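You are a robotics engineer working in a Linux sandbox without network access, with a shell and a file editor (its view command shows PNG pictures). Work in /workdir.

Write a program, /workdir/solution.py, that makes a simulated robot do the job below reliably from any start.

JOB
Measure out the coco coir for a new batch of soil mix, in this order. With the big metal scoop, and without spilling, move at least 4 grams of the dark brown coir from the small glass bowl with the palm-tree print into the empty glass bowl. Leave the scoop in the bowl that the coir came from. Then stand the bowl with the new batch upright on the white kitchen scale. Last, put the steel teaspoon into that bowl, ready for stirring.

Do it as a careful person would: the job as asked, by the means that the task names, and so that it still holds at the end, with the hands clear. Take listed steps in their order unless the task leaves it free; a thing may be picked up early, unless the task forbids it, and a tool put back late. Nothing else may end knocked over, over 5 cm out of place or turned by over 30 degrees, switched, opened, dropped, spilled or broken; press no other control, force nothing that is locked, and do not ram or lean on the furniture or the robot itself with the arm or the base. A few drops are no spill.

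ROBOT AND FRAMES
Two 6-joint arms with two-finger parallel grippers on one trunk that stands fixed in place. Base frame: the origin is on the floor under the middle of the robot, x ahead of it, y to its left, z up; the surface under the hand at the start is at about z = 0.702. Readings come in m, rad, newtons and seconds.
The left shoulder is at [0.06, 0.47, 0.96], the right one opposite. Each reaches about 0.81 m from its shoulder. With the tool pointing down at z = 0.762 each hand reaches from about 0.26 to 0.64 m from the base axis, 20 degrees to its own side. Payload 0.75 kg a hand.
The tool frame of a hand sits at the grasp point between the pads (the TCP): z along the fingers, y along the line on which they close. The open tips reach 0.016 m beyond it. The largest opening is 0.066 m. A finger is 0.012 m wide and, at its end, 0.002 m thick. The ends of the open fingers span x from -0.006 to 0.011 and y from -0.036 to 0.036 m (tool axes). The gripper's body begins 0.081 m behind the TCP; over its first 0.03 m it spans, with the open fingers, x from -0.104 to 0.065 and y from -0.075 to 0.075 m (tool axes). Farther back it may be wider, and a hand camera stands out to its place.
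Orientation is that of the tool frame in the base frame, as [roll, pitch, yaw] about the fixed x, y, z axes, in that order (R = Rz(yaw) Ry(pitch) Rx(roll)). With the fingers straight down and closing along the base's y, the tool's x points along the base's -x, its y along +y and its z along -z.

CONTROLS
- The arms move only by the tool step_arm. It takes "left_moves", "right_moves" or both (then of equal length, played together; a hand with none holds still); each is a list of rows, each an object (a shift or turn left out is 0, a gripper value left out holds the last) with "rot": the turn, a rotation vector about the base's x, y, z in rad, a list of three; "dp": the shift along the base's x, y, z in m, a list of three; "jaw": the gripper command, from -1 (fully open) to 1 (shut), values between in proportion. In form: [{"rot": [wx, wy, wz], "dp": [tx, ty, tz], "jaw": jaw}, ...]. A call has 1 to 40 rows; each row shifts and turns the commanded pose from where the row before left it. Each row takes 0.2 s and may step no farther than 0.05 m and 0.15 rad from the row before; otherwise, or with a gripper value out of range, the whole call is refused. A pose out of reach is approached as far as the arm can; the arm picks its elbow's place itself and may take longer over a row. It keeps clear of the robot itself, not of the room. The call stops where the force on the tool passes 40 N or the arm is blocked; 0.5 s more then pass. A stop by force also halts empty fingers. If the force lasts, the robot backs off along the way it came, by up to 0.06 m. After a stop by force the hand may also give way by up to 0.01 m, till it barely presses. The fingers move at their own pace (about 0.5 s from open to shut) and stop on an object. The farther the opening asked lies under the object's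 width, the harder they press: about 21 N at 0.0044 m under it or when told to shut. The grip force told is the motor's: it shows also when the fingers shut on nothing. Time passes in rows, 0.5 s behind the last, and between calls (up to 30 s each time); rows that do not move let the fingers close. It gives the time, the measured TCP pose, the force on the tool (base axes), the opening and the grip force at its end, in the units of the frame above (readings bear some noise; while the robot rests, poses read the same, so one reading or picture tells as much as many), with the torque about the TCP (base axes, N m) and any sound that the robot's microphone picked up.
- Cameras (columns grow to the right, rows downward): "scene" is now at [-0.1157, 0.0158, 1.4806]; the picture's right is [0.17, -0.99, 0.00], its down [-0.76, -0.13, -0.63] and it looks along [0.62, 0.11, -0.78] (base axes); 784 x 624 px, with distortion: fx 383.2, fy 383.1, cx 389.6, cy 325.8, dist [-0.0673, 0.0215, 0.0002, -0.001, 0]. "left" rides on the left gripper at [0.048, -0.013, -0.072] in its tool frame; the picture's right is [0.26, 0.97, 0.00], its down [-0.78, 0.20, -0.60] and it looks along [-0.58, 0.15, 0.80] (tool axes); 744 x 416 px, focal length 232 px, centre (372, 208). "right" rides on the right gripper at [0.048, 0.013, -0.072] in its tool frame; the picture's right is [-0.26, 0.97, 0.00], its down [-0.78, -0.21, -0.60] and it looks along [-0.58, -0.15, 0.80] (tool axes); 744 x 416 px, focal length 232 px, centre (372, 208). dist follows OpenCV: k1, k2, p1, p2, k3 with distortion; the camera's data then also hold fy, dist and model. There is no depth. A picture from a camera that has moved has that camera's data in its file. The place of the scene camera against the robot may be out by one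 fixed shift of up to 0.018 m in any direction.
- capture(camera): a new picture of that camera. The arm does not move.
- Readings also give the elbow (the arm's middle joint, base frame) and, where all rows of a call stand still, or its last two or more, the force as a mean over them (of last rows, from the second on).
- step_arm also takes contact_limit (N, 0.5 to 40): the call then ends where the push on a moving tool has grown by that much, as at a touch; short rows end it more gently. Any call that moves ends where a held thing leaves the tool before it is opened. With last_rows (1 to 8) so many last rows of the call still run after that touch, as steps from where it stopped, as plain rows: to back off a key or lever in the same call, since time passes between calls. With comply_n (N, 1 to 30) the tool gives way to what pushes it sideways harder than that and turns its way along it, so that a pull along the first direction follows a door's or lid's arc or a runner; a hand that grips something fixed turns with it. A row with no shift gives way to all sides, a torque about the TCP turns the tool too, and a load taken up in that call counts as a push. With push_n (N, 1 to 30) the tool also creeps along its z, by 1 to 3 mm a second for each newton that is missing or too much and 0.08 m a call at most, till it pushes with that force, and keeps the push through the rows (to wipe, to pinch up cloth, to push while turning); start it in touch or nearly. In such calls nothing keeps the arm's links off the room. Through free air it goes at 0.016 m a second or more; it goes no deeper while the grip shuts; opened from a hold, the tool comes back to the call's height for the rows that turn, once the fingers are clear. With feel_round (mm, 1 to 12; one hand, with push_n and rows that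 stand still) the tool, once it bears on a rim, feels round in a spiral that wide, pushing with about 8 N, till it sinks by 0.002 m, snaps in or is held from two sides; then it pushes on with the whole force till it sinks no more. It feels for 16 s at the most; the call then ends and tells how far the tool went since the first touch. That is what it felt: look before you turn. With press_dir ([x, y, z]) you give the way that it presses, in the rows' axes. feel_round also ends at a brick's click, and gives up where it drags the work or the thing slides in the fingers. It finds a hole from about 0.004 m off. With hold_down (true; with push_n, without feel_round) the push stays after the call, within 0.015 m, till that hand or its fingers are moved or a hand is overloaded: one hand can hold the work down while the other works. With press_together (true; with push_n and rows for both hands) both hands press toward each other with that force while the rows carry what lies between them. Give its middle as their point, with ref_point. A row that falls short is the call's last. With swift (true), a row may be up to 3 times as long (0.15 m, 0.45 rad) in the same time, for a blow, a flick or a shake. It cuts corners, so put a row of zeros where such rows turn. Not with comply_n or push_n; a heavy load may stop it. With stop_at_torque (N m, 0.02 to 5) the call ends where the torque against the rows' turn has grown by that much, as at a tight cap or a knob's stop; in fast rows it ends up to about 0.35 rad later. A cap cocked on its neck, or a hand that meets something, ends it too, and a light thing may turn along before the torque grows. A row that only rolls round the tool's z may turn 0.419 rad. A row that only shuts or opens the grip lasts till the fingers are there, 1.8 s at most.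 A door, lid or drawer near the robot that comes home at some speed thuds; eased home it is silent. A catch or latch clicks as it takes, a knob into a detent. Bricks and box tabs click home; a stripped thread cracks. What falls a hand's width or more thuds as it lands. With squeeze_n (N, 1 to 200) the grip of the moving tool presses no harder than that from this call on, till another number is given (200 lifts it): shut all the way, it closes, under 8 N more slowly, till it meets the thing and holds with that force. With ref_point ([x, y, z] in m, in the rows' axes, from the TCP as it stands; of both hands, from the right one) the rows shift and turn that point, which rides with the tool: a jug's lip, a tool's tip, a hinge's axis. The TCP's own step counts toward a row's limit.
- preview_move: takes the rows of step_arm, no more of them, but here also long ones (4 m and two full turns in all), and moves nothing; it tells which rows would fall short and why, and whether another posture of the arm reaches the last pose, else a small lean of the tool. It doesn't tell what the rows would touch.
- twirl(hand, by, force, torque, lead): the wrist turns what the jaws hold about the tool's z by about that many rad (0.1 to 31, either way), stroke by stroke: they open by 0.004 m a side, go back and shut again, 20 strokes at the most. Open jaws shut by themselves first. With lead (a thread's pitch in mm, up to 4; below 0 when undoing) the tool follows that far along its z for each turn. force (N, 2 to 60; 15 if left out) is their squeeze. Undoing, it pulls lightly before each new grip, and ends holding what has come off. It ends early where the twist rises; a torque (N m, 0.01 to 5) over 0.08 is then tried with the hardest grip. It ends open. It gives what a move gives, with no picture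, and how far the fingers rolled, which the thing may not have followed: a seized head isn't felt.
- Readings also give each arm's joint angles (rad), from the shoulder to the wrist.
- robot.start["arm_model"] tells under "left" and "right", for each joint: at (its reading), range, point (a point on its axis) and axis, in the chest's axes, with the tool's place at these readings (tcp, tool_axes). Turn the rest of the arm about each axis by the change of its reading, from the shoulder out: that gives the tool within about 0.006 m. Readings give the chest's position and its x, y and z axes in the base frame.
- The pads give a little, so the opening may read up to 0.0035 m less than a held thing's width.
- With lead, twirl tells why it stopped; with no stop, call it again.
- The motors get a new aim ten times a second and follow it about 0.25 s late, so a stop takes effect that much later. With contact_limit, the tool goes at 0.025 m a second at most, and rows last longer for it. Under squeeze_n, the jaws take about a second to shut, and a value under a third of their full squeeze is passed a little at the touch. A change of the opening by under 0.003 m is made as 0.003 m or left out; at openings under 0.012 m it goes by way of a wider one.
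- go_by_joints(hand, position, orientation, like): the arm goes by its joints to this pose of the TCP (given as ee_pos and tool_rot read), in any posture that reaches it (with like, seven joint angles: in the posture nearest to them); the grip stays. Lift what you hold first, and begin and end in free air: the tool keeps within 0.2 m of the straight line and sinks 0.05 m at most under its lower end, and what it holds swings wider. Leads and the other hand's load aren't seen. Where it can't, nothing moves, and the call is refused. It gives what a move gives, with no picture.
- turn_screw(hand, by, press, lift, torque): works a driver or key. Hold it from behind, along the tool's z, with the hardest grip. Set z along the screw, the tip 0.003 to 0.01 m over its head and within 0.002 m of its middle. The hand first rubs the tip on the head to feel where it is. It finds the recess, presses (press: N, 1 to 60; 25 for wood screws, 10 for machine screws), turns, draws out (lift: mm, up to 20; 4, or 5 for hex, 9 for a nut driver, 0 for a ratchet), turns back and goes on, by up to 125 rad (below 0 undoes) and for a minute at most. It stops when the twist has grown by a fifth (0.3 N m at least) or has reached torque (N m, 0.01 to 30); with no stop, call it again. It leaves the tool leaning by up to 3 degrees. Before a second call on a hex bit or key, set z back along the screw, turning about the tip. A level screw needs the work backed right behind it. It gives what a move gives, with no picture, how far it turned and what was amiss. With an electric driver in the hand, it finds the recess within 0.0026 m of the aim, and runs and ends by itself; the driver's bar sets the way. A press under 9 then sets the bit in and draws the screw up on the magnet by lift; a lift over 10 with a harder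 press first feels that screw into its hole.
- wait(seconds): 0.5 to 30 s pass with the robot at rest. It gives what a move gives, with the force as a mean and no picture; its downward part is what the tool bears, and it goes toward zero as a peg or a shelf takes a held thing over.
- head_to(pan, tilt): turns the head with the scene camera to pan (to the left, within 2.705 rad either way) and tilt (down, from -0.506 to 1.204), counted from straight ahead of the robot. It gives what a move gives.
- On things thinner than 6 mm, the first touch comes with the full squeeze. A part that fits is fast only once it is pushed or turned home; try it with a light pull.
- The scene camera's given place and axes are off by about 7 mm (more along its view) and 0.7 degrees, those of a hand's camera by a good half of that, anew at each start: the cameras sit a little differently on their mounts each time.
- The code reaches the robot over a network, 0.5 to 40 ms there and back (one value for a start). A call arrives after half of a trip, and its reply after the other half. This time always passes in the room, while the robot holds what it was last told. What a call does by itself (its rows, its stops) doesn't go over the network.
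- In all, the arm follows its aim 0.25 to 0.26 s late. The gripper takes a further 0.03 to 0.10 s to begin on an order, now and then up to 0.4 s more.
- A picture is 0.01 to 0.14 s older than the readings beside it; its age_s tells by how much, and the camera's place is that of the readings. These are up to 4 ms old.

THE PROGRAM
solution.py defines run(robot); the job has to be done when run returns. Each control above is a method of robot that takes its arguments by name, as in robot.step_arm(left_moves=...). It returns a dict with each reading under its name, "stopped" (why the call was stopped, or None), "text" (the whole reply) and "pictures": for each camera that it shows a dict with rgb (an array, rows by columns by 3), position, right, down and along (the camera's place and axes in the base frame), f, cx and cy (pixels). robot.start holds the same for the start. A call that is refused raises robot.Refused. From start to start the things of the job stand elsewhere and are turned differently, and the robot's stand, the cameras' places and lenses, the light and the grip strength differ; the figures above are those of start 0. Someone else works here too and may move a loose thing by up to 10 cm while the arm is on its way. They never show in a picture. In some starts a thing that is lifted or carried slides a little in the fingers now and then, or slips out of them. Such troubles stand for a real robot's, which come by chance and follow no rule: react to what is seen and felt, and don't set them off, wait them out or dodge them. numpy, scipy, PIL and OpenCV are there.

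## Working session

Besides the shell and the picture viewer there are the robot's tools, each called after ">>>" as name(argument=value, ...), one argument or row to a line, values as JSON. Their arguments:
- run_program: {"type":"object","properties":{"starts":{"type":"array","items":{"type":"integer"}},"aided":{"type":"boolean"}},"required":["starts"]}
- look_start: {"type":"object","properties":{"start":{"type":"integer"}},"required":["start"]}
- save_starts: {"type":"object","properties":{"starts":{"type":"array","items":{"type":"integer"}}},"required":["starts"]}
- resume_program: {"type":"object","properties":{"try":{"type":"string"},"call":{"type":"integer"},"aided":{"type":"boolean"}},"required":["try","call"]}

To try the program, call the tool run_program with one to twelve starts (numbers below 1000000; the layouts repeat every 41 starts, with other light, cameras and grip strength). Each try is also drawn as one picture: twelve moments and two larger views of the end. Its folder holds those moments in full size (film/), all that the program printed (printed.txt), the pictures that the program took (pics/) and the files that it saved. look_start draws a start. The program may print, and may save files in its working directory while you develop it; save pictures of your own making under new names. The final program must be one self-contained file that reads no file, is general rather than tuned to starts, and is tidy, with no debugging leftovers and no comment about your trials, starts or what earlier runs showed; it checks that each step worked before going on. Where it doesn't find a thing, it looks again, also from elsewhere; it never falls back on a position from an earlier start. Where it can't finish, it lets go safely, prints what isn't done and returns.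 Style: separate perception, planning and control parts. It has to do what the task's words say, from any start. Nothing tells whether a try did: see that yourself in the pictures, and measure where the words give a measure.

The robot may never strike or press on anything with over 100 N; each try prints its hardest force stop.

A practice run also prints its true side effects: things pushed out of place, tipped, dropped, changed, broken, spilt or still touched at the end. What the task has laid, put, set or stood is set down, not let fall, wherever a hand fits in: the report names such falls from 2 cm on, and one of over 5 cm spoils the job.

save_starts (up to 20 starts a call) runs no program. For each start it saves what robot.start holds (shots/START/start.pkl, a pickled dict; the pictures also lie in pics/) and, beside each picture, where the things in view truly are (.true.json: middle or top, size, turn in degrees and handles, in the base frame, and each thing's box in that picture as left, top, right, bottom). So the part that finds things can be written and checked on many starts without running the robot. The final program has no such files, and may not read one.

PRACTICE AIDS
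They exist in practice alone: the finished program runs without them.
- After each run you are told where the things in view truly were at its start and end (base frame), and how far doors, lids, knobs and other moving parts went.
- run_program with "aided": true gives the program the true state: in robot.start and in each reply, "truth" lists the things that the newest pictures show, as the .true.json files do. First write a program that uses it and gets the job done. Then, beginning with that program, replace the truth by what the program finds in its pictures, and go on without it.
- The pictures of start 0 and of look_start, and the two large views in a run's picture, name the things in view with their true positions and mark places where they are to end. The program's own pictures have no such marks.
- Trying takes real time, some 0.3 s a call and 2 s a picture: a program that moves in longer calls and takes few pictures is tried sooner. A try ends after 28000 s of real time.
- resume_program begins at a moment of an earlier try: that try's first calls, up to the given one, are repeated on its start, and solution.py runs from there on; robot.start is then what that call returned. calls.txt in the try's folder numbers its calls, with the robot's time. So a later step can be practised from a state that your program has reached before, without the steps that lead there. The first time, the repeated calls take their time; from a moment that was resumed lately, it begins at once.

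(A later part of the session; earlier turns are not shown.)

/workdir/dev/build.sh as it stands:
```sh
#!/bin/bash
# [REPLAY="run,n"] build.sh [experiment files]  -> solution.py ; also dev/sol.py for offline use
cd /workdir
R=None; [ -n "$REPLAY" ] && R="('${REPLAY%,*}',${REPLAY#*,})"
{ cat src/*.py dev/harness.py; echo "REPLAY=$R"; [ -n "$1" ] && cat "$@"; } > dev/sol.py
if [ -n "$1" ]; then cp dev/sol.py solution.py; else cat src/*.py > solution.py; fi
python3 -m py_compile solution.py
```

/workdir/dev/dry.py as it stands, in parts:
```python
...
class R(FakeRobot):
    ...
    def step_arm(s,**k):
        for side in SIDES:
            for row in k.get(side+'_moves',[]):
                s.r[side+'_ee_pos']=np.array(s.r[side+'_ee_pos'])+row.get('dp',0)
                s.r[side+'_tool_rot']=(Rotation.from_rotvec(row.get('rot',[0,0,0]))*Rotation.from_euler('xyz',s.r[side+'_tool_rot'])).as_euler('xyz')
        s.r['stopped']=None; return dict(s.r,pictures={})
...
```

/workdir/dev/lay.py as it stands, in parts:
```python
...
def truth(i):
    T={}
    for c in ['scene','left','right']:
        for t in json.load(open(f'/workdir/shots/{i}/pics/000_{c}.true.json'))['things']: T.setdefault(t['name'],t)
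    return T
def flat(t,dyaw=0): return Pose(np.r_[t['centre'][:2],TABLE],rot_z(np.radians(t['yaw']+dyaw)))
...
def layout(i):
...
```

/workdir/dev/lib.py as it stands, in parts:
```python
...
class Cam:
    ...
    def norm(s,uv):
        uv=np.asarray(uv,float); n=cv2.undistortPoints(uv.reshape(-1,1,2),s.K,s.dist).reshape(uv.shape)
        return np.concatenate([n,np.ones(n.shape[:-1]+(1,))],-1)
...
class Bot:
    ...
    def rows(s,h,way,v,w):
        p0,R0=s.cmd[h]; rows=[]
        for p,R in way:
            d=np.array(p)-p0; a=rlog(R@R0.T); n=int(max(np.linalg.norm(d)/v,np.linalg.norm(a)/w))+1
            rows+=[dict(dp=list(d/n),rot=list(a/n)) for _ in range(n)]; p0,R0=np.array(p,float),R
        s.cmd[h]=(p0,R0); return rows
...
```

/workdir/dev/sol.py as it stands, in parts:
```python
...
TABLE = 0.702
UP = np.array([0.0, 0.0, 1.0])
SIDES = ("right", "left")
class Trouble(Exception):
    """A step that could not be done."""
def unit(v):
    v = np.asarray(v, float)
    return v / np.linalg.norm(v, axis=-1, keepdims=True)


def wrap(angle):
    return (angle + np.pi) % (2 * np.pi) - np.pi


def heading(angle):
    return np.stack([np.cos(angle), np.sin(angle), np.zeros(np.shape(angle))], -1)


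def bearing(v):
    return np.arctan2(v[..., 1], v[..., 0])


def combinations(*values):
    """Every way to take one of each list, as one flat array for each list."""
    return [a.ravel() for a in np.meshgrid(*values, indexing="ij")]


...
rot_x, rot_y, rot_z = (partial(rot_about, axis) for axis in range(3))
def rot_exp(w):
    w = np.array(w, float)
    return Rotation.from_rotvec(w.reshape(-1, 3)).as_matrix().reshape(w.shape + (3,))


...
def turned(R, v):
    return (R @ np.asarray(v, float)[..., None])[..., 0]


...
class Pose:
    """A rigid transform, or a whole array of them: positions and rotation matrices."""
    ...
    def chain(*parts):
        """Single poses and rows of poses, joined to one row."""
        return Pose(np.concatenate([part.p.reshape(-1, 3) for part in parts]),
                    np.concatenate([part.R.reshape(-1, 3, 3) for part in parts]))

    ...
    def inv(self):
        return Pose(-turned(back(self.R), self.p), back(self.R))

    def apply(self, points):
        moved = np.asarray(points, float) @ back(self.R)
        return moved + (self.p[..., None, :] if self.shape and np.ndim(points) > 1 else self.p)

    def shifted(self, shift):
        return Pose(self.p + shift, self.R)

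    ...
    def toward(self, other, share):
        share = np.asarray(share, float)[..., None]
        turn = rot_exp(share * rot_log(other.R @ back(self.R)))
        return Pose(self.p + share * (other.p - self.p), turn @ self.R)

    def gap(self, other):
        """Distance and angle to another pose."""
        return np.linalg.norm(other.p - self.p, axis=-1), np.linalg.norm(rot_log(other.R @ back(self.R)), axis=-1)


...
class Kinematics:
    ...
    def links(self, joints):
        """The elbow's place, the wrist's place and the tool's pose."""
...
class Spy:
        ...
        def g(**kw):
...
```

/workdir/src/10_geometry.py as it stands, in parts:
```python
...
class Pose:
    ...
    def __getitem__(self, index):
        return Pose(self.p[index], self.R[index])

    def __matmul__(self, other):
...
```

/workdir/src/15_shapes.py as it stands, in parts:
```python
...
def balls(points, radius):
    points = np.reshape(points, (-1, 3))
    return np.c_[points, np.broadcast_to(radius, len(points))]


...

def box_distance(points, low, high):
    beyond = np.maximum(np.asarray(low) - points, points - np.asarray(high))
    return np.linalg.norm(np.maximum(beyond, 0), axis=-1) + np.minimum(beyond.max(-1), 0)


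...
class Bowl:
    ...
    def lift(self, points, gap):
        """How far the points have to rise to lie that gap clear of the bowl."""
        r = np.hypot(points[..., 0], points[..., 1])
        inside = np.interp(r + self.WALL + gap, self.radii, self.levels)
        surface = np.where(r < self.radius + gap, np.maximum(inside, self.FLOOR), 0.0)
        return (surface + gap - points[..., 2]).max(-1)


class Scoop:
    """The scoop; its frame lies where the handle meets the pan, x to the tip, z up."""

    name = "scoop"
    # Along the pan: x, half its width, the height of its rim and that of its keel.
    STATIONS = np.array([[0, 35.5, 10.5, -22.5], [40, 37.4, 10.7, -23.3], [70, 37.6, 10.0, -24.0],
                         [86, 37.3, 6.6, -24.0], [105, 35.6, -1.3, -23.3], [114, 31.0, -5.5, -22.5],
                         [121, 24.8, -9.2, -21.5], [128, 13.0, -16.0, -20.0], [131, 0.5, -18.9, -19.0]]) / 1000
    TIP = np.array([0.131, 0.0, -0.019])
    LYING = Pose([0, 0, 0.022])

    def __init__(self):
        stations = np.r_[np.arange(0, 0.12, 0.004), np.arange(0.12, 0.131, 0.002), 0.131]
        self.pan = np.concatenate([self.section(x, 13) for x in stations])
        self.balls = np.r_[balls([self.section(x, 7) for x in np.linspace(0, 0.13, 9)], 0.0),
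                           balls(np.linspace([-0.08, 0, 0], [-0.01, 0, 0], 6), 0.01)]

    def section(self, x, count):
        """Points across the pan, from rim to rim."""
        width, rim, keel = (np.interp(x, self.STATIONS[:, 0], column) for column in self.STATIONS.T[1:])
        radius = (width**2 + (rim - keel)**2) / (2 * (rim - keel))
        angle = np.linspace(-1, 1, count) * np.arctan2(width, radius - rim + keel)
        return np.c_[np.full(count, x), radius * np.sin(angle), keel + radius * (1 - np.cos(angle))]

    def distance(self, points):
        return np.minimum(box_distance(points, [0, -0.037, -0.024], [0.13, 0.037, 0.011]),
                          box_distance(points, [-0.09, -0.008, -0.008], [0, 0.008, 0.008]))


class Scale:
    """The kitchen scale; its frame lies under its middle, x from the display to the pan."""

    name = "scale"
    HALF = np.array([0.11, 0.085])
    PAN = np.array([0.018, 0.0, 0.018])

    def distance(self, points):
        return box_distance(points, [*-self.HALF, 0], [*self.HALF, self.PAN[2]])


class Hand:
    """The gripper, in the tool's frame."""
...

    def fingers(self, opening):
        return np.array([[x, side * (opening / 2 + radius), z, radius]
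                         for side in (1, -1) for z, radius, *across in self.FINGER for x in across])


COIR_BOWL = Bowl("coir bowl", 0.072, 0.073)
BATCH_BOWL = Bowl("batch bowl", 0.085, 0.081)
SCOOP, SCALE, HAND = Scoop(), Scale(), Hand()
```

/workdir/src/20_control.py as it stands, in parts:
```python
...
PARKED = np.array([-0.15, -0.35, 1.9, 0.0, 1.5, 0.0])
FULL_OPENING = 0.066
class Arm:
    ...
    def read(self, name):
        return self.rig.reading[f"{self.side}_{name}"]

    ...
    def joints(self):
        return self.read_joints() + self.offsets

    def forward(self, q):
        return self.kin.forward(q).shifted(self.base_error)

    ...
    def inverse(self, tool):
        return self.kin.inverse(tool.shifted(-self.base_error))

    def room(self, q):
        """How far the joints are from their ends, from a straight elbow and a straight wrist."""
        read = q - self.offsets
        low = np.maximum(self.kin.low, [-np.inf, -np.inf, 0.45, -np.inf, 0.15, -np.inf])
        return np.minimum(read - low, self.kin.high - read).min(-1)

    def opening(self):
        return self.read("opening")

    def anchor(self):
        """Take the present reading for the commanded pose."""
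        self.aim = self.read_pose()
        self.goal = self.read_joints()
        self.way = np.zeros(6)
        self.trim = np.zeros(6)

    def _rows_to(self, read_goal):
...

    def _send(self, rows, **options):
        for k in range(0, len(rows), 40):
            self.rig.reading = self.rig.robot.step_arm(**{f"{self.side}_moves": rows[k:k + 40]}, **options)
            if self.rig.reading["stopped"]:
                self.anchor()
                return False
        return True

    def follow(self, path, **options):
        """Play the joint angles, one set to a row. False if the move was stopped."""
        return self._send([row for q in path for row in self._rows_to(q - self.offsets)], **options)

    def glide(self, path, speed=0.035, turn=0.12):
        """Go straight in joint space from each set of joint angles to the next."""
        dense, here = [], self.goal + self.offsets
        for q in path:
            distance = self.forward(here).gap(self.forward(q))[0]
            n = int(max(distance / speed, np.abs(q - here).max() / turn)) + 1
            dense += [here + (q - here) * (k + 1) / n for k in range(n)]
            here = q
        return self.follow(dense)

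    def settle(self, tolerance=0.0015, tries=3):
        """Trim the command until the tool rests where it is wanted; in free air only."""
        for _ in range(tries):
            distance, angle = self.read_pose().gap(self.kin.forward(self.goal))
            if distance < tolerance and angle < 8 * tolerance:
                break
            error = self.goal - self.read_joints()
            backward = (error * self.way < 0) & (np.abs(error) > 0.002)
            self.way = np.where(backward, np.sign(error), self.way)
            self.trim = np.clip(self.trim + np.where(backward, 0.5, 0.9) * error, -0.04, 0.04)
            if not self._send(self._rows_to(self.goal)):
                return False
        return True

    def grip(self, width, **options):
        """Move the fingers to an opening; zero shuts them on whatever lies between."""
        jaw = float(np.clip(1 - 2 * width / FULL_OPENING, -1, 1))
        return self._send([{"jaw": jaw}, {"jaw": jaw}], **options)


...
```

```bash
cd /workdir; python3 - <<'E'
s=open('src/15_shapes.py').read()
s=s.replace('''class Scale:
''','''class Spoon:
    """The teaspoon; its frame lies on the table under its middle, x to its bowl."""

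    name = "teaspoon"
    # Along it: x, half its width, the height of its edge and that of its underside.
    STATIONS = np.array([[-70, 1.5, 2, 0], [-65, 4, 2.5, 0.5], [-45, 3.7, 5, 3], [-18, 2.8, 9, 7], [10, 2, 13, 11],
                         [23, 2.5, 13, 11], [29, 8, 11, 6], [37, 13, 9.5, 1.5], [47, 14.5, 8.5, 0],
                         [58, 12, 8, 1], [66, 7, 8, 4], [70, 1, 8, 7]]) / 1000
    GRIP = np.array([-0.012, 0.0, 0.009])
    TIP = np.array([0.07, 0.0, 0.007])

    def __init__(self):
        x = np.linspace(-0.07, 0.07, 57)
        width, edge, keel = (np.interp(x, self.STATIONS[:, 0], column) for column in self.STATIONS.T[1:])
        self.hull = np.r_[np.c_[x, width, edge], np.c_[x, -width, edge], np.c_[x, 0 * x, keel]]
        self.balls = balls(self.hull[::4], 0.0)

    def distance(self, points):
        return box_distance(points, [-0.07, -0.012, 0], [0.07, 0.012, 0.013])


class Scale:
''')
s=s.replace("SCOOP, SCALE, HAND = Scoop(), Scale(), Hand()","SCOOP, SPOON, SCALE, HAND = Scoop(), Spoon(), Scale(), Hand()")
s=s.replace('''    LYING = Pose([0, 0, 0.022])
''','''    LOAD = np.array([0.105, 0.0, -0.005])
    GRIP = np.array([-0.037, 0.0, 0.0])
    LYING = Pose([0, 0, 0.0225])
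''')
s=s.replace('''def box_distance(''','''def ball_distance(points, cover):
    nearest = np.full(points.shape[:-1], np.inf)
    for *middle, radius in cover:
        nearest = np.minimum(nearest, np.linalg.norm(points - middle, axis=-1) - radius)
    return nearest


def box_distance(''')
s=s.replace('''
    def fingers(self, opening):
''','''    BULK = np.array([[0, 0, -0.03, 0.05], [0, 0.04, -0.1, 0.06], [0, -0.04, -0.1, 0.06],
                     [-0.07, 0, -0.1, 0.05], [0, 0, -0.18, 0.055]])

    def tips(self, opening):
        return np.column_stack(combinations([-0.006, 0.011], np.array([-1, 1]) * (opening / 2 + 0.002), [0.016]))

    def fingers(self, opening):
''')
open('src/15_shapes.py','w').write(s)

s=open('src/20_control.py').read()
s=s.replace("[-np.inf, -np.inf, 0.45, -np.inf, 0.15, -np.inf]","[-np.inf, -np.inf, 0.55, -np.inf, 0.15, -np.inf]")
s=s.replace('''    def _send(self, rows, **options):
        for k in range(0, len(rows), 40):
            self.rig.reading = self.rig.robot.step_arm(**{f"{self.side}_moves": rows[k:k + 40]}, **options)
            if self.rig.reading["stopped"]:
                self.anchor()
                return False
        return True

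    def follow(self, path, **options):
        """Play the joint angles, one set to a row. False if the move was stopped."""
        return self._send([row for q in path for row in self._rows_to(q - self.offsets)], **options)
''','''    def _send(self, rows, **options):
        for k in range(0, len(rows), 40):
            self.rig.reading = self.rig.robot.step_arm(**{f"{self.side}_moves": rows[k:k + 40]}, **options)
            if self.rig.reading["stopped"]:
                self.anchor()
                raise Trouble(f"the {self.side} arm stopped: {self.rig.reading['stopped']}")

    def follow(self, path, **options):
        """Play the joint angles, one set to a row."""
        self._send([row for q in path for row in self._rows_to(q - self.offsets)], **options)
''')
s=s.replace("        dense, here = [], self.goal + self.offsets\n","        dense, here = [], self.target()\n").replace("        return self.follow(dense)","        self.follow(dense)")
s=s.replace('''            if not self._send(self._rows_to(self.goal)):
                return False
        return True
''','''            self._send(self._rows_to(self.goal))
''').replace('''        return self._send([{"jaw": jaw}''','''        self._send([{"jaw": jaw}''')
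s=s.replace('''    def forward(self, q):
''','''    def target(self):
        """The joint angles that were last asked for."""
        return self.goal + self.offsets

    def forward(self, q):
''')
s=s.replace('''    def opening(self):
''','''    def bulk(self):
        """A few large balls that cover the whole arm."""
        elbow, wrist, tool = self.kin.links(self.joints())
        return np.r_[balls(np.linspace(self.kin.shoulder, elbow, 5), 0.07), balls(np.linspace(elbow, wrist, 7), 0.05),
                     balls(tool.apply(HAND.BULK[:, :3]), HAND.BULK[:, 3])]

    def opening(self):
''')
open('src/20_control.py','w').write(s)
E
cat > src/50_planning.py <<'E'


# =============================================================================
# Planning
# =============================================================================

PLATE = np.array([[-0.5, -0.7, 0.765], [0.185, 0.7, 0.832]])
HEADINGS = np.radians(np.arange(-180, 180, 15))
TURNS = Pose(R=rot_z(HEADINGS))
BACK_OFF = Pose([0, 0, -0.05])
APPROACH = Pose.chain(BACK_OFF, Pose())
GAPE = {SCOOP: 0.045, COIR_BOWL: 0.035, BATCH_BOWL: 0.035, SPOON: 0.028}


class World:
    """Where things stand, as last seen."""

    def __init__(self):
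        self.poses = {}
        self.clutter = None

    def distance(self, points, ignore=()):
        """How far the points lie from the robot's base plate and from the things."""
        nearest = box_distance(points, *PLATE)
        for shape, pose in self.poses.items():
            if shape not in ignore:
                nearest = np.minimum(nearest, shape.distance(pose.inv().apply(points)))
        return nearest


def hold_across(point, lean, roll, flip):
    """Tool poses on a handle that lies along x: straight down, but leaning toward x and rolled about it."""
    return Pose(point, rot_x(roll) @ rot_y(np.pi - lean) @ rot_z(np.where(flip, 0, np.pi)))


def lowered(bowl, poses, points, gap):
    """The poses, in the bowl's frame, moved up or down till the points lie that gap over the glass."""
    return poses.shifted(bowl.lift(poses.apply(points), gap)[..., None] * UP)


def digging(course, near_gap):
    """Poses of the scoop in the coir bowl, for its pitches (degrees) and its tip's places from the middle."""
    pitch, place = np.transpose(course)
    R = rot_y(np.radians(pitch))
    poses = Pose(place[:, None] * [1, 0, 0] - turned(R, SCOOP.TIP), R)
    return lowered(COIR_BOWL, poses, SCOOP.pan, np.where(SCOOP.pan[:, 0] > 0.09, 0.002, near_gap))


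def pouring(aside, twist, shares):
    """Poses of the scoop in the batch bowl from level to past upright, tipping aside and twisting meanwhile."""
    overturn = np.radians(95) + 0.3 * np.abs(aside)
    last = Pose(R=rot_z(twist) @ rot_exp(overturn[:, None] * heading(aside + np.pi / 2)))
    R = Pose().toward(last[:, None], shares).R
    return lowered(BATCH_BOWL, Pose(-turned(R, SCOOP.LOAD), R), SCOOP.pan, 0.011)


def carrying(start, end, height, pivot):
    """Seven poses that lift a thing, take it across and set it down; it turns about its pivot on the way."""
    first, last = ((pose @ Pose(pivot)) for pose in (start, end))
    top = np.maximum(first.p[..., 2], last.p[..., 2]) + height
    first, last = (pose.shifted((top - pose.p[..., 2])[..., None] * UP) for pose in (first, last))
    across = [first.toward(last, share) @ Pose(-pivot) for share in np.linspace(0, 1, 5)]
    poses = [Pose(start.p + 0 * last.p, start.R), *across, Pose(end.p + 0 * first.p, end.R)]
    return Pose(np.stack([pose.p for pose in poses], -2), np.stack([pose.R for pose in poses], -3))


def cheapest(cost, failure):
    """The index of the least cost."""
    if not np.isfinite(cost).any():
        raise Trouble(failure)
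    return np.unravel_index(np.argmin(cost), cost.shape)


STROKE = digging([(65, -0.028), (58, -0.016), (50, -0.001), (43, 0.014), (37, 0.028), (32, 0.038), (27, 0.046),
                  (22, 0.053), (16, 0.058), (10, 0.061), (4, 0.062), (-3, 0.06), (-10, 0.052), (-15, 0.04)], 0.005)
STROKE = Pose.chain(STROKE[0].shifted(UP * 0.045), STROKE, STROKE[-1].shifted(UP * 0.015))
BEDDING = digging([(55, -0.008), (45, 0.012), (37, 0.028), (31, 0.039)], 0.003)
BEDDING = Pose.chain(BEDDING[0].shifted(UP * 0.045), BEDDING, digging([(29, 0.04)], 0.0))
POUR_ASIDE, POUR_TWIST = combinations(np.radians([-20, 0, 20]), np.radians(np.arange(-120, 121, 30)))
POURS = pouring(POUR_ASIDE, POUR_TWIST, np.linspace(0, 1, 9))


class Planner:
    """Finds moves for one arm that it can reach and that keep clear of everything."""

    def __init__(self, arm, other, world):
        self.arm, self.other, self.world = arm, other, world

    def tightness(self, q, opening, load, ignore):
        """For each posture: the least clearance of forearm, hand and load, and a cost for passing close."""
        elbow, wrist, tool = self.arm.kin.links(q)
        parts = [(HAND.fingers(opening), 0.006), (HAND.BODY, 0.03)] + ([] if load is None else [(load, 0.02)])
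        riding = np.concatenate([part for part, _ in parts])
        fore = wrist[..., None, :] + np.linspace(0.15, 1, 6)[:, None] * (elbow - wrist)[..., None, :]
        middles = np.concatenate([tool.apply(riding[:, :3]), fore], -2)
        radii = np.r_[riding[:, 3], [0.04] * 6]
        room = np.concatenate([[room] * len(part) for part, room in parts] + [[0.03] * 6])
        clear = self.world.distance(middles, ignore) - radii
        if self.other not in ignore:
            clear = np.minimum(clear, ball_distance(middles, self.other.bulk()) - radii - 0.02)
        clear = np.minimum(clear, middles[..., 2] - radii - TABLE + np.where(room < 0.03, 0.006, 0))
        cost = 30 * np.maximum(room - clear, 0).max(-1)
        if self.world.clutter is not None:
            cost += 40 * np.maximum(room + radii - self.world.clutter.distance(middles), 0).max(-1)
        return clear.min(-1), cost

    def rate(self, tools, opening, load=None, ignore=()):
        """A cost for each course of tool poses (the last axis); infinite where it can't be followed."""
        q = self.arm.inverse(tools)
        room, steps = self.arm.room(q).min(-1), np.abs(np.diff(q, axis=-2))
        able = (room > 0.04) & (steps.max((-1, -2), initial=0) < 1.2)
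        cost = np.where(able, 8 * np.maximum(0.45 - room, 0)**2 + 0.05 * steps[..., [3, 5]].sum((-1, -2)), np.inf)
        places = np.argwhere(able)
        for k in range(0, len(places), 200):
            index = tuple(places[k:k + 200].T)
            clear, tight = self.tightness(q[index], opening, load, ignore)
            cost[index] += np.where(clear.min(-1) > 0, tight.max(-1), np.inf)
        return cost

    def route(self, goal, load=None, ignore=()):
        """Joint angles by which the arm gets to the goal's: straight, or rising and drawing in on the way."""
        start, opening = self.arm.target(), self.arm.opening()

        def ways_out(q):
            tool = self.arm.forward(q)
            inward = unit((self.arm.kin.shoulder - tool.p) * [1, 1, 0])
            shifts = [UP * 0.06, UP * 0.14, UP * 0.14 + inward * 0.06, UP * 0.22 + inward * 0.1, -0.08 * tool.R[:, 2]]
            steps = self.arm.inverse(tool.shifted(np.array(shifts)))
            return [[]] + [[step] for step in steps if self.arm.room(step) > 0 and np.abs(step - q).max() < 1.5]

        least = min(0.004, self.tightness(np.array([start, goal]), opening, load, ignore)[0].min() - 0.002)
        middle = (start + goal) / 2
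        routes = [[start, *out, *via, *home, goal] for out in ways_out(start) for home in ways_out(goal)
                  for via in ([], [np.r_[middle[0], PARKED[1:3], middle[3:]]])]
        costs = []
        for route in routes:
            legs = np.abs(np.diff(route, axis=0)) @ [1, 1, 1, 0.3, 0.5, 0.3]
            dense = np.concatenate([np.linspace(a, b, int(leg / 0.06) + 2) for a, b, leg in zip(route, route[1:], legs)])
            clear, tight = self.tightness(dense, opening, load, ignore)
            costs.append(0.5 * legs.sum() + tight.sum() if clear.min() > least else np.inf)
            if len(costs) == 1 and tight.max() == 0:
                break
        return routes[cheapest(np.array(costs), f"the {self.arm.side} arm finds no free way")[0]][1:]

    def view(self, point, distance, toward=None, unlike=()):
        """A tool pose whose camera has the point clear of the fingers: seen along a direction, and a new one."""
        around, dip, roll = combinations(HEADINGS[::2], np.radians([40, 55, 70, 85]), HEADINGS[::2])
        aim = rot_z(around) @ rot_y(np.pi / 2 + dip) @ rot_z(roll)
        sight = aim[..., 2]
        R = aim @ rot_exp([0.13 * self.arm.kin.sign, -0.25, 0] * np.array([-1, -1, 1]))
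        tools = Pose(point - distance * sight - turned(R, [0.048, 0.013 * self.arm.kin.sign, -0.072]), R)
        cost = 2 * self.rate(tools[:, None], FULL_OPENING) + 1 - sight @ unit(-UP if toward is None else toward)
        cost += 0.04 * np.abs(self.arm.inverse(tools) - self.arm.target()).sum(-1)
        line = point - sight[:, None] * np.linspace(0.06, distance, 5)[:, None]
        cost += 20 * np.maximum(0.03 - ball_distance(line, self.other.bulk()).min(-1), 0)
        for eye in unlike:
            cost += 6 * np.maximum(sight @ unit(point - eye) - 0.8, 0)
        return tools[cheapest(cost, f"the {self.arm.side} camera can't get a view")]

    def scooping(self, holds):
        """Costs for each hold on the scoop, heading of the stroke, heading of the pour and kind of pour."""
        poses, ignore = self.world.poses, (SCOOP, self.other)
        strokes = (poses[COIR_BOWL] @ TURNS)[:, None] @ STROKE[[0, 1, 3, 5, 7, 9, 11, 13, 15]]
        stroke = self.rate(strokes @ holds[:, None, None], 0.018, ignore=ignore)
        pours = (poses[BATCH_BOWL] @ TURNS)[:, None, None] @ POURS[:, ::2]
        cost = np.full(stroke.shape + pours.shape[:2], np.inf)
        for k in np.flatnonzero(np.isfinite(stroke).any(1)):
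            pour = self.rate(pours @ holds[k], 0.018, ignore=ignore) + 0.4 * np.abs(POUR_ASIDE)
            before = self.arm.inverse(strokes[:, -1] @ holds[k])
            after = self.arm.inverse(pours[:, 0, 0] @ holds[k])
            swing = np.abs(before[:, None] - after).max(-1)
            cost[k] = stroke[k, :, None, None] + pour + np.where(swing < 2.4, 0.15 * swing, np.inf)[..., None]
        return cost

    def scoop_run(self, hold):
        """The scoop's poses for a stroke through the coir, and on from its end to the end of the pour."""
        cost = self.scooping(hold[None])[0]
        for _ in range(40):
            dig, tip, kind = cheapest(cost, "the scoop can't reach both bowls in this grip")
            stroke = self.world.poses[COIR_BOWL] @ TURNS[dig] @ STROKE
            pour = self.world.poses[BATCH_BOWL] @ TURNS[tip] @ POURS[kind]
            if np.isfinite(self.rate((self.ferry(stroke[-1], pour[0]) @ hold)[None], 0.018, ignore=(SCOOP, self.other))):
                return stroke, pour
            cost[dig, tip] = np.inf
        raise Trouble("the scoop can't get from bowl to bowl in this grip")

    def pour(self, start, hold):
        """The scoop's poses from where it is, to the batch bowl, and those of the pour."""
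        pours = (self.world.poses[BATCH_BOWL] @ TURNS)[:, None, None] @ POURS
        cost = self.rate(pours[:, :, ::2] @ hold, 0.018, ignore=(SCOOP, self.other)) + 0.4 * np.abs(POUR_ASIDE)
        ferries = [self.ferry(start, pours[k, 0, 0]) for k in range(len(HEADINGS))]
        cost += np.array([self.rate((ferry @ hold)[None], 0.018, ignore=(SCOOP, self.other)) for ferry in ferries])
        tip, kind = cheapest(cost + 0.15 * np.abs(wrap(HEADINGS - bearing(start.R[:, 0])))[:, None],
                             "the scoop can't reach the batch bowl in this grip")
        return ferries[tip], pours[tip, kind]

    @staticmethod
    def ferry(start, level):
        """The loaded scoop's way, tip up, from one bowl to a level pose over the other."""
        load = Pose(SCOOP.LOAD)
        end = (level @ load @ Pose(R=rot_y(np.radians(-12)))).shifted(UP * 0.03)
        return Pose.chain((start @ load).toward(end, np.linspace(0, 1, 9)) @ load.inv(), level)

    def scoop_grip(self):
        """A hold for picking up the scoop, and a way to lay it elsewhere first if that gives a better one."""
        lean, roll, flip = combinations(np.radians([40, 30, 20, 10, 0]), np.radians([-15, 0, 15, 30]), [False, True])
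        holds = hold_across(SCOOP.GRIP, lean, roll * self.arm.kin.sign, flip)
        use = self.scooping(holds).min((1, 2, 3)) + 0.4 * np.abs(roll)
        cheapest(use, "the scoop can't reach both bowls")
        lying, ignore = self.world.poses[SCOOP], (SCOOP, self.other)
        direct = use + self.rate((lying @ holds)[:, None] @ APPROACH, GAPE[SCOOP], ignore=ignore)
        if direct.min() > use.min() + 0.8:
            best = np.argsort(use)[:6]
            hold, way, cost = self.scoop_shift(holds[best], use[best])
            if cost + 0.5 < direct.min():
                return hold, way
        return holds[cheapest(direct, "the scoop can't be picked up where it lies")], None

    def scoop_shift(self, uses, use):
        """The hold, way and later cost for laying the scoop where one of the useful holds can be had."""
        lying, ignore = self.world.poses[SCOOP], (SCOOP, self.other)
        x, y, yaw = combinations(np.arange(-0.08, 0.13, 0.04), np.arange(-0.24, 0.13, 0.04), HEADINGS)
        places = Pose(np.c_[lying.p[0] + x, lying.p[1] + y, np.full(len(x), TABLE)], rot_z(yaw)) @ SCOOP.LYING
        points = places.apply(SCOOP.balls[:, :3])
        free = (self.world.distance(points, ignore).min(-1) > 0.025) & (points[..., 0].min(-1) > PLATE[1, 0] + 0.03)
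        if self.world.clutter is not None:
            free &= self.world.clutter.distance(points).min(-1) > 0.02
        places = places[free]
        later = (self.rate((places[:, None] @ uses)[..., None] @ APPROACH, GAPE[SCOOP], ignore=ignore) + use).min(-1)
        distance, angle = lying.gap(places)
        later += 1.5 * distance + 0.1 * angle
        best = np.argsort(later)[:60]
        lean, roll, flip = combinations(np.radians(np.arange(-45, 46, 15)), np.radians(np.arange(-45, 46, 15)), [0, 1])
        holds = hold_across(SCOOP.GRIP, lean, roll, flip)
        pick = self.rate((lying @ holds)[:, None] @ APPROACH, GAPE[SCOOP], ignore=ignore) + 0.3 * np.hypot(lean, roll)
        first = np.argsort(pick)[:8]
        holds = holds[first]
        heights = np.array([0.012, 0.04, 0.1])
        ways = carrying(lying, places[best][:, None], heights, SCOOP.GRIP)
        cost = np.stack([self.rate(ways @ holds[k], 0.018, carried(SCOOP, holds[k]), ignore) for k in range(len(first))])
        cost += self.rate((places[best] @ holds[:, None])[..., None] @ APPROACH, GAPE[SCOOP], ignore=ignore)[..., None]
        cost += pick[first, None, None] + 2 * later[best, None] + 3 * heights
        if not np.isfinite(cost).any():
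            return None, None, np.inf
        hold, place, height = cheapest(cost, "")
        return holds[hold], ways[place, height], later[best[place]]

    def bedding(self, hold):
        """The scoop's poses for laying it into the coir bowl."""
        ways = (self.world.poses[COIR_BOWL] @ TURNS)[:, None] @ BEDDING
        ignore = (SCOOP, self.other)
        cost = self.rate(ways @ hold, 0.018, ignore=ignore)
        cost += self.rate((ways[:, -1] @ hold)[:, None] @ APPROACH, GAPE[SCOOP], ignore=ignore)
        handle = ways[:, -1].apply([-0.09, 0, 0])
        for shape in (BATCH_BOWL, SPOON):
            if shape in self.world.poses:
                cost += 6 * np.maximum(0.24 - np.linalg.norm((handle - self.world.poses[shape].p)[:, :2], axis=1), 0)
        return ways[cheapest(cost, "the scoop can't be laid into the coir bowl")]

    def bowl_grip(self, bowl, goal):
        """A hold on the bowl's rim from which it can be stood at the goal."""
        around, lean, flip = combinations(HEADINGS, np.radians([-30, -15, 0, 15, 30]), [False, True])
        level = bowl.height - 0.014
        wall = np.array([0, np.interp(level, bowl.levels, bowl.radii) - bowl.WALL / 2, level])
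        holds = Pose(R=rot_z(around)) @ hold_across(wall, lean, np.radians(-12), flip)
        standing, ignore = self.world.poses[bowl], (bowl, self.other)
        cost = self.rate((standing @ holds)[:, None] @ APPROACH, GAPE[bowl], ignore=ignore) + np.abs(lean)
        for k in np.argsort(cost)[:40]:
            cost[k] += self.bowl_ways(bowl, standing, holds[k], goal)[1].min() - 100
        return holds[cheapest(np.where(cost < 0, cost, np.inf), f"the {bowl.name} can't be reached")]

    def bowl_ways(self, bowl, start, hold, goal):
        """Ways to stand the held bowl upright at the goal, turned more or less, and their costs."""
        turns = np.radians(np.arange(-120, 121, 15))
        ends = Pose(goal, rot_z(bearing(start.R[:, 0]) + turns))
        rise = max(goal[2], TABLE + SCALE.PAN[2]) + 0.02 - max(goal[2], start.p[2])
        ways = carrying(start, ends, max(rise, 0.0), np.zeros(3))
        ignore = (bowl, SCALE, SPOON, self.other)
        cost = self.rate(ways @ hold, 0.004, carried(bowl, hold), ignore) + 0.3 * np.abs(turns)
        return ways, cost + self.rate((ends @ hold)[:, None] @ APPROACH, GAPE[bowl], ignore=ignore)

    def spoon_grip(self):
        """A hold on the teaspoon from which it can be laid into the batch bowl, how askew it closes, and its cost."""
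        lean, roll, skew, flip = combinations(np.radians(np.arange(-45, 46, 15)), np.radians([-30, -20, -10, 0, 10, 20, 30]),
                                              np.radians([-30, -15, 0, 15, 30]), [False, True])
        holds = hold_across(SPOON.GRIP, lean, roll, flip)
        holds = holds @ Pose(np.outer((holds.apply(HAND.tips(GAPE[SPOON]))[..., 2].min(-1) - 0.001) / -holds.R[:, 2, 2], UP))
        askew = Pose(SPOON.GRIP, rot_z(skew)) @ Pose(-SPOON.GRIP)
        cost = self.rate((self.world.poses[SPOON] @ askew @ holds)[:, None] @ APPROACH, GAPE[SPOON], ignore=(SPOON, self.other))
        cost += 0.5 * np.abs(lean) + 4 * roll**2 + 3 * skew**2
        for k in np.argsort(cost)[:30]:
            cost[k] += self.spoon_ways(holds[k])[1].min() - 100
        cost = np.where(cost < 0, cost + 100, np.inf)
        k = np.argmin(cost)
        return holds[k], askew[k], cost[k]

    def spoon_ways(self, hold):
        """Ways to lay the held teaspoon on the batch bowl's floor with its handle on the rim, and their costs."""
        R = rot_y(np.radians(38))
        leaning = lowered(BATCH_BOWL, Pose([0.02, 0, 0] - turned(R, SPOON.TIP), R), SPOON.hull, 0.003)
        ways = (self.world.poses[BATCH_BOWL] @ TURNS)[:, None] @ leaning.shifted(np.outer([0.09, 0.03, 0], UP))
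        ignore = (SPOON, self.other)
        return ways, (self.rate(ways @ hold, 0.004, ignore=ignore)
                      + self.rate((ways[:, -1] @ hold)[:, None] @ APPROACH, 0.018, ignore=ignore))


def carried(shape, hold):
    """The balls of a held thing in the tool's frame."""
    return balls(hold.inv().apply(shape.balls[:, :3]), shape.balls[:, 3])
E
cat >> dev/lay.py <<'E'
def planners(rig,w): return [Planner(rig.arms[a],rig.arms[b],w) for a,b in (SIDES,SIDES[::-1])]
def park(rig):
    r=dict(rig.reading)
    for s,a in rig.arms.items():
        t=a.kin.forward(PARKED); r[s+'_ee_pos']=t.p; r[s+'_tool_rot']=Rotation.from_matrix(t.R).as_euler('xyz')
    rig.reading=r
    for a in rig.arms.values(): a.anchor()
def angles(h):
    z=h.R[:,2]; return f"lean {np.degrees(np.arcsin(z[0])):3.0f} roll {np.degrees(np.arctan2(z[1],-z[2])):3.0f} flip {int(h.R[0,0]<0)}"
E
cat > dev/t1.py <<'E'
from lay import *
import time
for i in range(41):
    rig,w,T=layout(i); park(rig); R,L=planners(rig,w); t0=time.time(); msg=f"{i:2d} scoop {w.poses[SCOOP].p[:2]} {np.degrees(bearing(w.poses[SCOOP].R[:,0])):4.0f}"
    if 'teaspoon' in T: w.poses[SPOON]=flat(T['teaspoon'])
    try:
        for n in range(3):
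            hold,way=R.scoop_grip()
            msg+=' | '+angles(hold)
            if way is None: break
            msg+=f" -> {way[-1].p[:2]} {np.degrees(bearing(way[-1].R[:,0])):4.0f} h{way[1].p[2]-way[0].p[2]:.2f}"; w.poses[SCOOP]=way[-1]
        st,po=R.scoop_run(hold); msg+=f" st {np.degrees(bearing(st[0].R[:,0])):4.0f} po {np.degrees(bearing(po[0].R[:,0])):4.0f}"
        R.pour(st[-1],hold)
        w.poses[SCOOP]=R.bedding(hold)[-1]; msg+=f" bed {np.degrees(bearing(w.poses[SCOOP].R[:,0])):4.0f}"
        goal=w.poses[SCALE].apply(SCALE.PAN); h=L.bowl_grip(BATCH_BOWL,goal); ways,c=L.bowl_ways(BATCH_BOWL,w.poses[BATCH_BOWL],h,goal); k=c.argmin()
        msg+=f" | bowl at {np.degrees(bearing(h.p)):4.0f} tilt {np.degrees(np.arccos(-h.R[2,2])):2.0f} turn {np.degrees(bearing(ways[k,-1].R[:,0])):4.0f} c {c[k]:.1f}"; w.poses[BATCH_BOWL]=ways[k,-1]
        if SPOON in w.poses:
            h,sk,c=L.spoon_grip(); msg+=f" | spoon {w.poses[SPOON].p[:2]} {angles(h)} skew {np.degrees(bearing(sk.R[:,0])):3.0f} c {c:.1f} R {R.spoon_grip()[2]:.1f}"
    except Trouble as e: msg+=' TROUBLE '+str(e)
    print(msg,f'{time.time()-t0:.1f}s')
E
dev/build.sh; cd dev;  export OMP_NUM_THREADS=1 OPENBLAS_NUM_THREADS=1; python3 t1.py
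```

```text
Traceback (most recent call last):
  File "/workdir/dev/t1.py", line 8, in <module>
    hold,way=R.scoop_grip()
             ~~~~~~~~~~~~^^
  File "/workdir/dev/sol.py", line 852, in scoop_grip
    hold, way, cost = self.scoop_shift(holds[best], use[best])
                      ~~~~~~~~~~~~~~~~^^^^^^^^^^^^^^^^^^^^^^^^
  File "/workdir/dev/sol.py", line 867, in scoop_shift
    later = (self.rate((places[:, None] @ uses)[..., None] @ APPROACH, GAPE[SCOOP], ignore=ignore) + use).min(-1)
                       ~~~~~~~~~~~~~~~~~~~~~~~~~~~~~~~~~~~~^~~~~~~~~~
  File "/workdir/dev/sol.py", line 99, in __matmul__
    return Pose(self.p + turned(self.R, other.p), self.R @ other.R)
                         ~~~~~~^^^^^^^^^^^^^^^^^
  File "/workdir/dev/sol.py", line 74, in turned
    return (R @ np.asarray(v, float)[..., None])[..., 0]
            ~~^~~~~~~~~~~~~~~~~~~~~~~~~~~~~~~~~
ValueError: operands could not be broadcast together with remapped shapes [original->remapped]: (298,6,3,3,3)->(298,6,3,newaxis,newaxis) (2,3,1)->(2,newaxis,newaxis)  and requested shape (3,1)
```

```bash
cd /workdir; python3 - <<'E'
s=open('src/10_geometry.py').read()
s=s.replace('''        return Pose(self.p[index], self.R[index])
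''','''        index = index if isinstance(index, tuple) else (index,)
        return Pose(self.p[index + (slice(None),)], self.R[index + (slice(None),) * 2])
''')
open('src/10_geometry.py','w').write(s)
E
dev/build.sh; cd dev;  export OMP_NUM_THREADS=1 OPENBLAS_NUM_THREADS=1; python3 t1.py
```

```text
 0 scoop [ 0.246 -0.152]  -38 | lean -30 roll -15 flip 1 -> [ 0.326 -0.192]  -90 h0.01 | lean  10 roll  15 flip 0 st  -30 po   15 bed    0 | bowl at   45 tilt 12 turn    0 c 0.4 | spoon [0.554 0.096] lean  30 roll -10 flip 1 skew -15 c 0.9 R inf 2.1s
 1 scoop [ 0.31  -0.331]   51 | lean   0 roll  15 flip 0 st  -45 po  -15 bed -180 | bowl at  105 tilt 12 turn    0 c 0.5 | spoon [ 0.554 -0.057] lean -45 roll -30 flip 0 skew -30 c inf R 5.1 1.2s
 2 scoop [ 0.276 -0.327]   96 | lean  10 roll  15 flip 0 st  -36 po  -17 bed -156 | bowl at  180 tilt 12 turn  -92 c 0.5 | spoon [0.53 0.1 ] lean  15 roll -10 flip 0 skew  15 c 2.3 R inf 1.2s
 3 scoop [ 0.319 -0.244]   56 | lean  10 roll  15 flip 0 st  -45 po  -15 bed  -15 | bowl at   75 tilt 12 turn    0 c 0.5 | spoon [0.606 0.088] lean -45 roll -30 flip 0 skew -30 c inf R inf 1.0s
 4 scoop [ 0.264 -0.156]  -93 | lean  20 roll -15 flip 1 st   90 po  118 bed   60 | bowl at  -30 tilt 12 turn   88 c 0.4 | spoon [0.588 0.11 ] lean  15 roll  20 flip 1 skew  15 c 2.8 R inf 1.2s
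 5 scoop [ 0.224 -0.227]   56 | lean -45 roll  30 flip 0 -> [ 0.304 -0.347]  120 h0.01 | lean  20 roll   0 flip 1 st  -30 po   30 bed   75 | bowl at   75 tilt 12 turn    0 c 0.5 | spoon [0.578 0.045] lean  30 roll -20 flip 0 skew -15 c 1.7 R inf 3.1s
 6 scoop [ 0.317 -0.141]  -84 | lean   0 roll  15 flip 0 st  -45 po  -15 bed  -30 | bowl at   60 tilt 12 turn    0 c 0.5 | spoon [0.531 0.095] lean  15 roll  10 flip 1 skew   0 c 0.8 R inf 1.2s
 7 scoop [ 0.325 -0.178] -147 | lean   0 roll  15 flip 0 st  -45 po  -15 bed  -30 | bowl at   75 tilt 12 turn    0 c 0.5 | spoon [0.61 0.09] lean -45 roll -30 flip 0 skew -30 c inf R inf 0.9s
 8 scoop [ 0.273 -0.311]   99 | lean  30 roll   0 flip 0 st   75 po  105 bed   75 | bowl at   60 tilt 12 turn    0 c 0.5 | spoon [0.493 0.012] lean  30 roll   0 flip 1 skew   0 c 0.6 R inf 1.4s
 9 scoop [ 0.248 -0.116]  -88 | lean -30 roll -30 flip 1 -> [ 0.328 -0.236]  -90 h0.01 | lean  10 roll  15 flip 0 st  -45 po  -15 bed  -15 | bowl at   75 tilt 12 turn    0 c 0.5 | spoon [0.603 0.103] lean  30 roll   0 flip 1 skew   0 c 1.1 R inf 2.1s
10 scoop [ 0.271 -0.42 ]   94 | lean  30 roll  15 flip 1 st   60 po   90 bed   30 | bowl at   75 tilt 12 turn    0 c 0.5 | spoon [ 0.497 -0.021] lean  30 roll   0 flip 1 skew   0 c 0.9 R 2.2 1.7s
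11 scoop [ 0.285 -0.363]  -67 | lean   0 roll -15 flip 0 -> [ 0.285 -0.363] -105 h0.01 | lean  10 roll   0 flip 0 st  -30 po  -15 bed   75 | bowl at   90 tilt 12 turn    0 c 0.5 | spoon [0.48 0.05] lean  15 roll -10 flip 0 skew  15 c 1.9 R inf 3.3s
12 scoop [ 0.239 -0.117]  -18 | lean -45 roll -15 flip 0 -> [ 0.319 -0.197] -105 h0.01 | lean  10 roll  15 flip 0 st  -30 po   15 bed    0 | bowl at   45 tilt 12 turn    0 c 0.4 | spoon [0.557 0.107] lean  15 roll -20 flip 1 skew -15 c 1.7 R inf 2.1s
13 scoop [ 0.31 -0.2 ]  -90 | lean   0 roll   0 flip 1 -> [ 0.31 -0.24]  -75 h0.01 | lean  10 roll   0 flip 0 st  -49 po  -15 bed   71 | bowl at   75 tilt 12 turn    0 c 0.5 | spoon [0.542 0.059] lean  30 roll   0 flip 1 skew  15 c 1.1 R inf 2.6s
14 scoop [ 0.241 -0.346]  -47 | lean -30 roll -30 flip 1 -> [ 0.281 -0.386] -105 h0.01 | lean  30 roll   0 flip 0 st   75 po  105 bed   75 | bowl at   90 tilt 12 turn    0 c 0.5 | spoon [ 0.552 -0.054] lean -45 roll -30 flip 0 skew -30 c inf R inf 3.2s
15 scoop [ 0.279 -0.189]  105 | lean  20 roll  30 flip 1 st  -30 po   15 bed  -15 | bowl at   45 tilt 12 turn    0 c 0.4 | spoon [0.638 0.153] lean -45 roll -30 flip 0 skew -30 c inf R inf 0.7s
16 scoop [ 0.231 -0.212]   20 | lean -45 roll  30 flip 0 -> [ 0.351 -0.332]  -75 h0.01 | lean  10 roll   0 flip 0 st  -30 po  -15 bed   75 | bowl at   75 tilt 12 turn    0 c 0.5 | spoon [0.579 0.058] lean  30 roll  10 flip 1 skew  15 c 1.7 R inf 2.7s
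17 scoop [ 0.298 -0.18 ]  -99 | lean  10 roll   0 flip 0 st  -36 po    0 bed   84 | bowl at   75 tilt 12 turn    0 c 0.5 | spoon [0.606 0.16 ] lean -45 roll -30 flip 0 skew -30 c inf R inf 1.1s
18 scoop [ 0.264 -0.149] -163 | lean   0 roll  15 flip 0 st  -45 po   15 bed  -30 | bowl at   45 tilt 12 turn    0 c 0.4 | spoon [0.583 0.159] lean  15 roll -10 flip 0 skew   0 c 0.7 R inf 0.9s
19 scoop [ 0.251 -0.218] -135 | lean  10 roll   0 flip 0 st  -30 po  -15 bed   75 | bowl at   75 tilt 12 turn    0 c 0.5 | spoon [0.566 0.044] lean -45 roll -30 flip 0 skew -30 c inf R inf 1.3s
20 scoop [ 0.267 -0.267]   44 | lean -30 roll  15 flip 1 -> [ 0.307 -0.307]  120 h0.01 | lean  20 roll   0 flip 1 st  -33 po    0 bed   72 | bowl at   75 tilt 12 turn    0 c 0.5 | spoon [0.53 0.15] lean  15 roll -10 flip 0 skew  15 c 1.7 R inf 2.6s
21 scoop [ 0.27  -0.158]  176 | lean  10 roll  15 flip 1 st  -30 po   30 bed    0 | bowl at   45 tilt 12 turn    0 c 0.4 | spoon [0.581 0.134] lean  30 roll -10 flip 1 skew   0 c 0.8 R inf 1.0s
22 scoop [ 0.313 -0.156] -102 | lean   0 roll   0 flip 0 -> [ 0.353 -0.156] -105 h0.01 | lean  10 roll  30 flip 0 st  -30 po   15 bed  -30 | bowl at   45 tilt 12 turn    0 c 0.4 | spoon [0.622 0.16 ] lean  30 roll -20 flip 1 skew -15 c 1.8 R inf 1.8s
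23 scoop [ 0.268 -0.162] -113 | lean   0 roll -15 flip 1 -> [ 0.308 -0.202] -105 h0.01 | lean  10 roll  15 flip 0 st  -30 po   15 bed    0 | bowl at   45 tilt 12 turn    0 c 0.4 | spoon [0.543 0.098] lean  30 roll -10 flip 1 skew   0 c 0.6 R inf 2.1s
24 scoop [ 0.264 -0.144] -103 | lean -15 roll -15 flip 1 -> [ 0.304 -0.224] -105 h0.01 | lean  10 roll   0 flip 0 st  -45 po   46 bed   90 | bowl at -135 tilt 12 turn -179 c 0.4 | spoon [0.555 0.108] lean  15 roll  10 flip 1 skew   0 c 0.9 R inf 2.5s
25 scoop [ 0.309 -0.351]  101 | lean  30 roll   0 flip 0 st   75 po  120 bed   75 | bowl at   75 tilt 12 turn    0 c 0.5 | spoon [ 0.537 -0.013] lean -45 roll -30 flip 0 skew -30 c inf R 7.9 1.2s
26 scoop [ 0.238 -0.295]   86 | lean   0 roll  30 flip 1 -> [ 0.278 -0.335]  105 h0.01 | lean  30 roll   0 flip 0 st   66 po  105 bed   66 | bowl at  105 tilt 12 turn    0 c 0.5 | spoon [ 0.568 -0.024] lean -45 roll -30 flip 0 skew -30 c inf R inf 2.8s
27 scoop [ 0.31  -0.271]   66 | lean  10 roll  15 flip 0 st  -45 po  -15 bed  -15 | bowl at   75 tilt 12 turn    0 c 0.5 | spoon [0.582 0.085] lean -45 roll -30 flip 0 skew -30 c inf R inf 0.9s
28 scoop [ 0.231 -0.252]  -18 | lean -45 roll -15 flip 0 -> [ 0.311 -0.292]  -90 h0.01 | lean  10 roll   0 flip 0 st  -30 po  -15 bed   75 | bowl at   75 tilt 12 turn    0 c 0.5 | spoon [0.582 0.063] lean   0 roll  30 flip 0 skew  15 c 4.6 R inf 2.6s
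29 scoop [ 0.261 -0.165]  -81 | lean  10 roll -15 flip 0 st   90 po  120 bed   90 | bowl at   90 tilt 12 turn    0 c 0.5 | spoon [ 0.58  -0.019] lean -45 roll -30 flip 0 skew -30 c inf R inf 1.0s
30 scoop [ 0.26  -0.118]  -55 | lean -30 roll -15 flip 1 -> [ 0.34  -0.238]   30 h0.01 | lean  10 roll  30 flip 0 st  -12 po   15 bed  -12 | bowl at   45 tilt 12 turn    0 c 0.4 | spoon [0.636 0.205] lean  30 roll   0 flip 1 skew   0 c 0.7 R inf 1.6s
31 scoop [ 0.282 -0.234]   32 | lean -15 roll  15 flip 1 -> [ 0.282 -0.234]   90 h0.01 | lean  20 roll  15 flip 1 st  -30 po  -15 bed    0 | bowl at   75 tilt 12 turn    0 c 0.5 | spoon [0.518 0.231] lean  15 roll -10 flip 0 skew   0 c 1.3 R inf 2.3s
32 scoop [ 0.234 -0.17 ]  -19 | lean -45 roll -15 flip 0 -> [ 0.314 -0.17 ] -105 h0.01 | lean  10 roll  15 flip 0 st  -30 po   15 bed    0 | bowl at   45 tilt 12 turn    0 c 0.4 | spoon [0.545 0.161] lean   0 roll  10 flip 0 skew   0 c 1.6 R inf 2.0s
33 scoop [ 0.235 -0.195]   33 | lean -30 roll  30 flip 1 -> [ 0.275 -0.275]   90 h0.01 | lean  10 roll  15 flip 0 st  -30 po  -15 bed    0 | bowl at   60 tilt 12 turn    0 c 0.5 | spoon [0.48 0.15] lean  15 roll -10 flip 0 skew   0 c 1.1 R inf 2.4s
34 scoop [ 0.228 -0.121]  -38 | lean -45 roll -15 flip 0 -> [ 0.308 -0.161] -105 h0.01 | lean  10 roll  15 flip 0 st  -30 po   15 bed    0 | bowl at   45 tilt 12 turn    0 c 0.4 | spoon [0.582 0.116] lean  30 roll  10 flip 1 skew   0 c 0.8 R inf 2.0s
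35 scoop [ 0.28  -0.206] -110 | lean   0 roll -15 flip 1 -> [ 0.32  -0.206] -105 h0.01 | lean  10 roll  15 flip 0 st  -30 po   15 bed    0 | bowl at   45 tilt 12 turn    0 c 0.4 | spoon [0.596 0.162] lean -45 roll -30 flip 0 skew -30 c inf R inf 1.9s
36 scoop [ 0.274 -0.262]    9 | lean -30 roll  15 flip 1 -> [ 0.274 -0.262]   90 h0.01 | lean  20 roll  15 flip 1 st  -30 po  -15 bed    0 | bowl at   75 tilt 12 turn    0 c 0.5 | spoon [0.53 0.15] lean  15 roll -10 flip 0 skew  15 c 1.7 R inf 2.1s
37 scoop [ 0.255 -0.28 ]  126 | lean  10 roll  15 flip 0 st  -44 po  -15 bed    1 | bowl at   60 tilt 12 turn    0 c 0.5 | spoon [0.54  0.049] lean  30 roll   0 flip 1 skew   0 c 0.7 R inf 1.2s
38 scoop [ 0.269 -0.241]  -57 | lean -30 roll -15 flip 1 -> [ 0.309 -0.281]  -90 h0.01 | lean  10 roll   0 flip 0 st  -30 po  -15 bed   75 | bowl at   75 tilt 12 turn    0 c 0.5 | spoon [0.597 0.036] lean -45 roll -30 flip 0 skew -30 c inf R inf 2.6s
39 scoop [ 0.241 -0.193]    0 | lean -45 roll -15 flip 0 -> [ 0.321 -0.313]  -90 h0.01 | lean  10 roll   0 flip 0 st  -30 po  -15 bed   75 | bowl at   75 tilt 12 turn    0 c 0.5 | spoon [0.568 0.065] lean  15 roll  20 flip 1 skew  15 c 3.1 R inf 2.5s
40 scoop [ 0.221 -0.274]   58 TROUBLE the scoop can't be picked up where it lies 1.3s
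```

```bash
cd /workdir/dev; cat > t3.py <<'E'
from lay import *
rows=[]
for i in range(41):
    T=truth(i); s=flat(T['teaspoon']); g=s.apply(SPOON.GRIP); out=[]
    for y in (0.47,-0.47):
        d=g-[0.06,y,g[2]]; rel=np.degrees(wrap(bearing(s.R[:,0])-bearing(d))); out+=[np.linalg.norm(d),rel]
    b=flat(T['small palm-print bowl']).p
    rows.append((i,*out,np.linalg.norm(g-b)))
for r in sorted(rows,key=lambda r:-r[1])[:30]: print("%2d L %.3f %4.0f  R %.3f %4.0f  to coir bowl %.2f"%r)
E
python3 t3.py
```

```text
 1 L 0.730  132  R 0.635   45  to coir bowl 0.16
14 L 0.722 -104  R 0.656  170  to coir bowl 0.20
29 L 0.712  -82  R 0.700 -165  to coir bowl 0.18
26 L 0.705  -75  R 0.687 -160  to coir bowl 0.25
38 L 0.700  144  R 0.732   62  to coir bowl 0.24
25 L 0.691  179  R 0.661   91  to coir bowl 0.17
 3 L 0.678  162  R 0.779   82  to coir bowl 0.22
 7 L 0.676 -129  R 0.795  152  to coir bowl 0.24
19 L 0.673  160  R 0.718   75  to coir bowl 0.23
28 L 0.668 -122  R 0.757  156  to coir bowl 0.27
15 L 0.667  133  R 0.843   57  to coir bowl 0.21
 5 L 0.664   61  R 0.719  -24  to coir bowl 0.24
27 L 0.661 -180  R 0.764   98  to coir bowl 0.21
16 L 0.655  -48  R 0.748 -132  to coir bowl 0.27
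39 L 0.651  -95  R 0.750 -179  to coir bowl 0.27
10 L 0.646   13  R 0.625  -83  to coir bowl 0.22
 9 L 0.643    1  R 0.787  -80  to coir bowl 0.24
 4 L 0.641 -102  R 0.796  177  to coir bowl 0.30
22 L 0.641   86  R 0.832    8  to coir bowl 0.20
17 L 0.638 -147  R 0.842  135  to coir bowl 0.35
37 L 0.627  -18  R 0.710 -107  to coir bowl 0.21
35 L 0.626 -129  R 0.839  153  to coir bowl 0.28
34 L 0.623  -48  R 0.792 -130  to coir bowl 0.23
30 L 0.622   -4  R 0.885  -79  to coir bowl 0.29
13 L 0.622   15  R 0.712  -75  to coir bowl 0.29
 8 L 0.619   24  R 0.644  -72  to coir bowl 0.20
40 L 0.618 -145  R 0.750  129  to coir bowl 0.30
12 L 0.616   94  R 0.750    8  to coir bowl 0.19
21 L 0.613   56  R 0.787  -28  to coir bowl 0.23
 0 L 0.613   57  R 0.741  -30  to coir bowl 0.18
```

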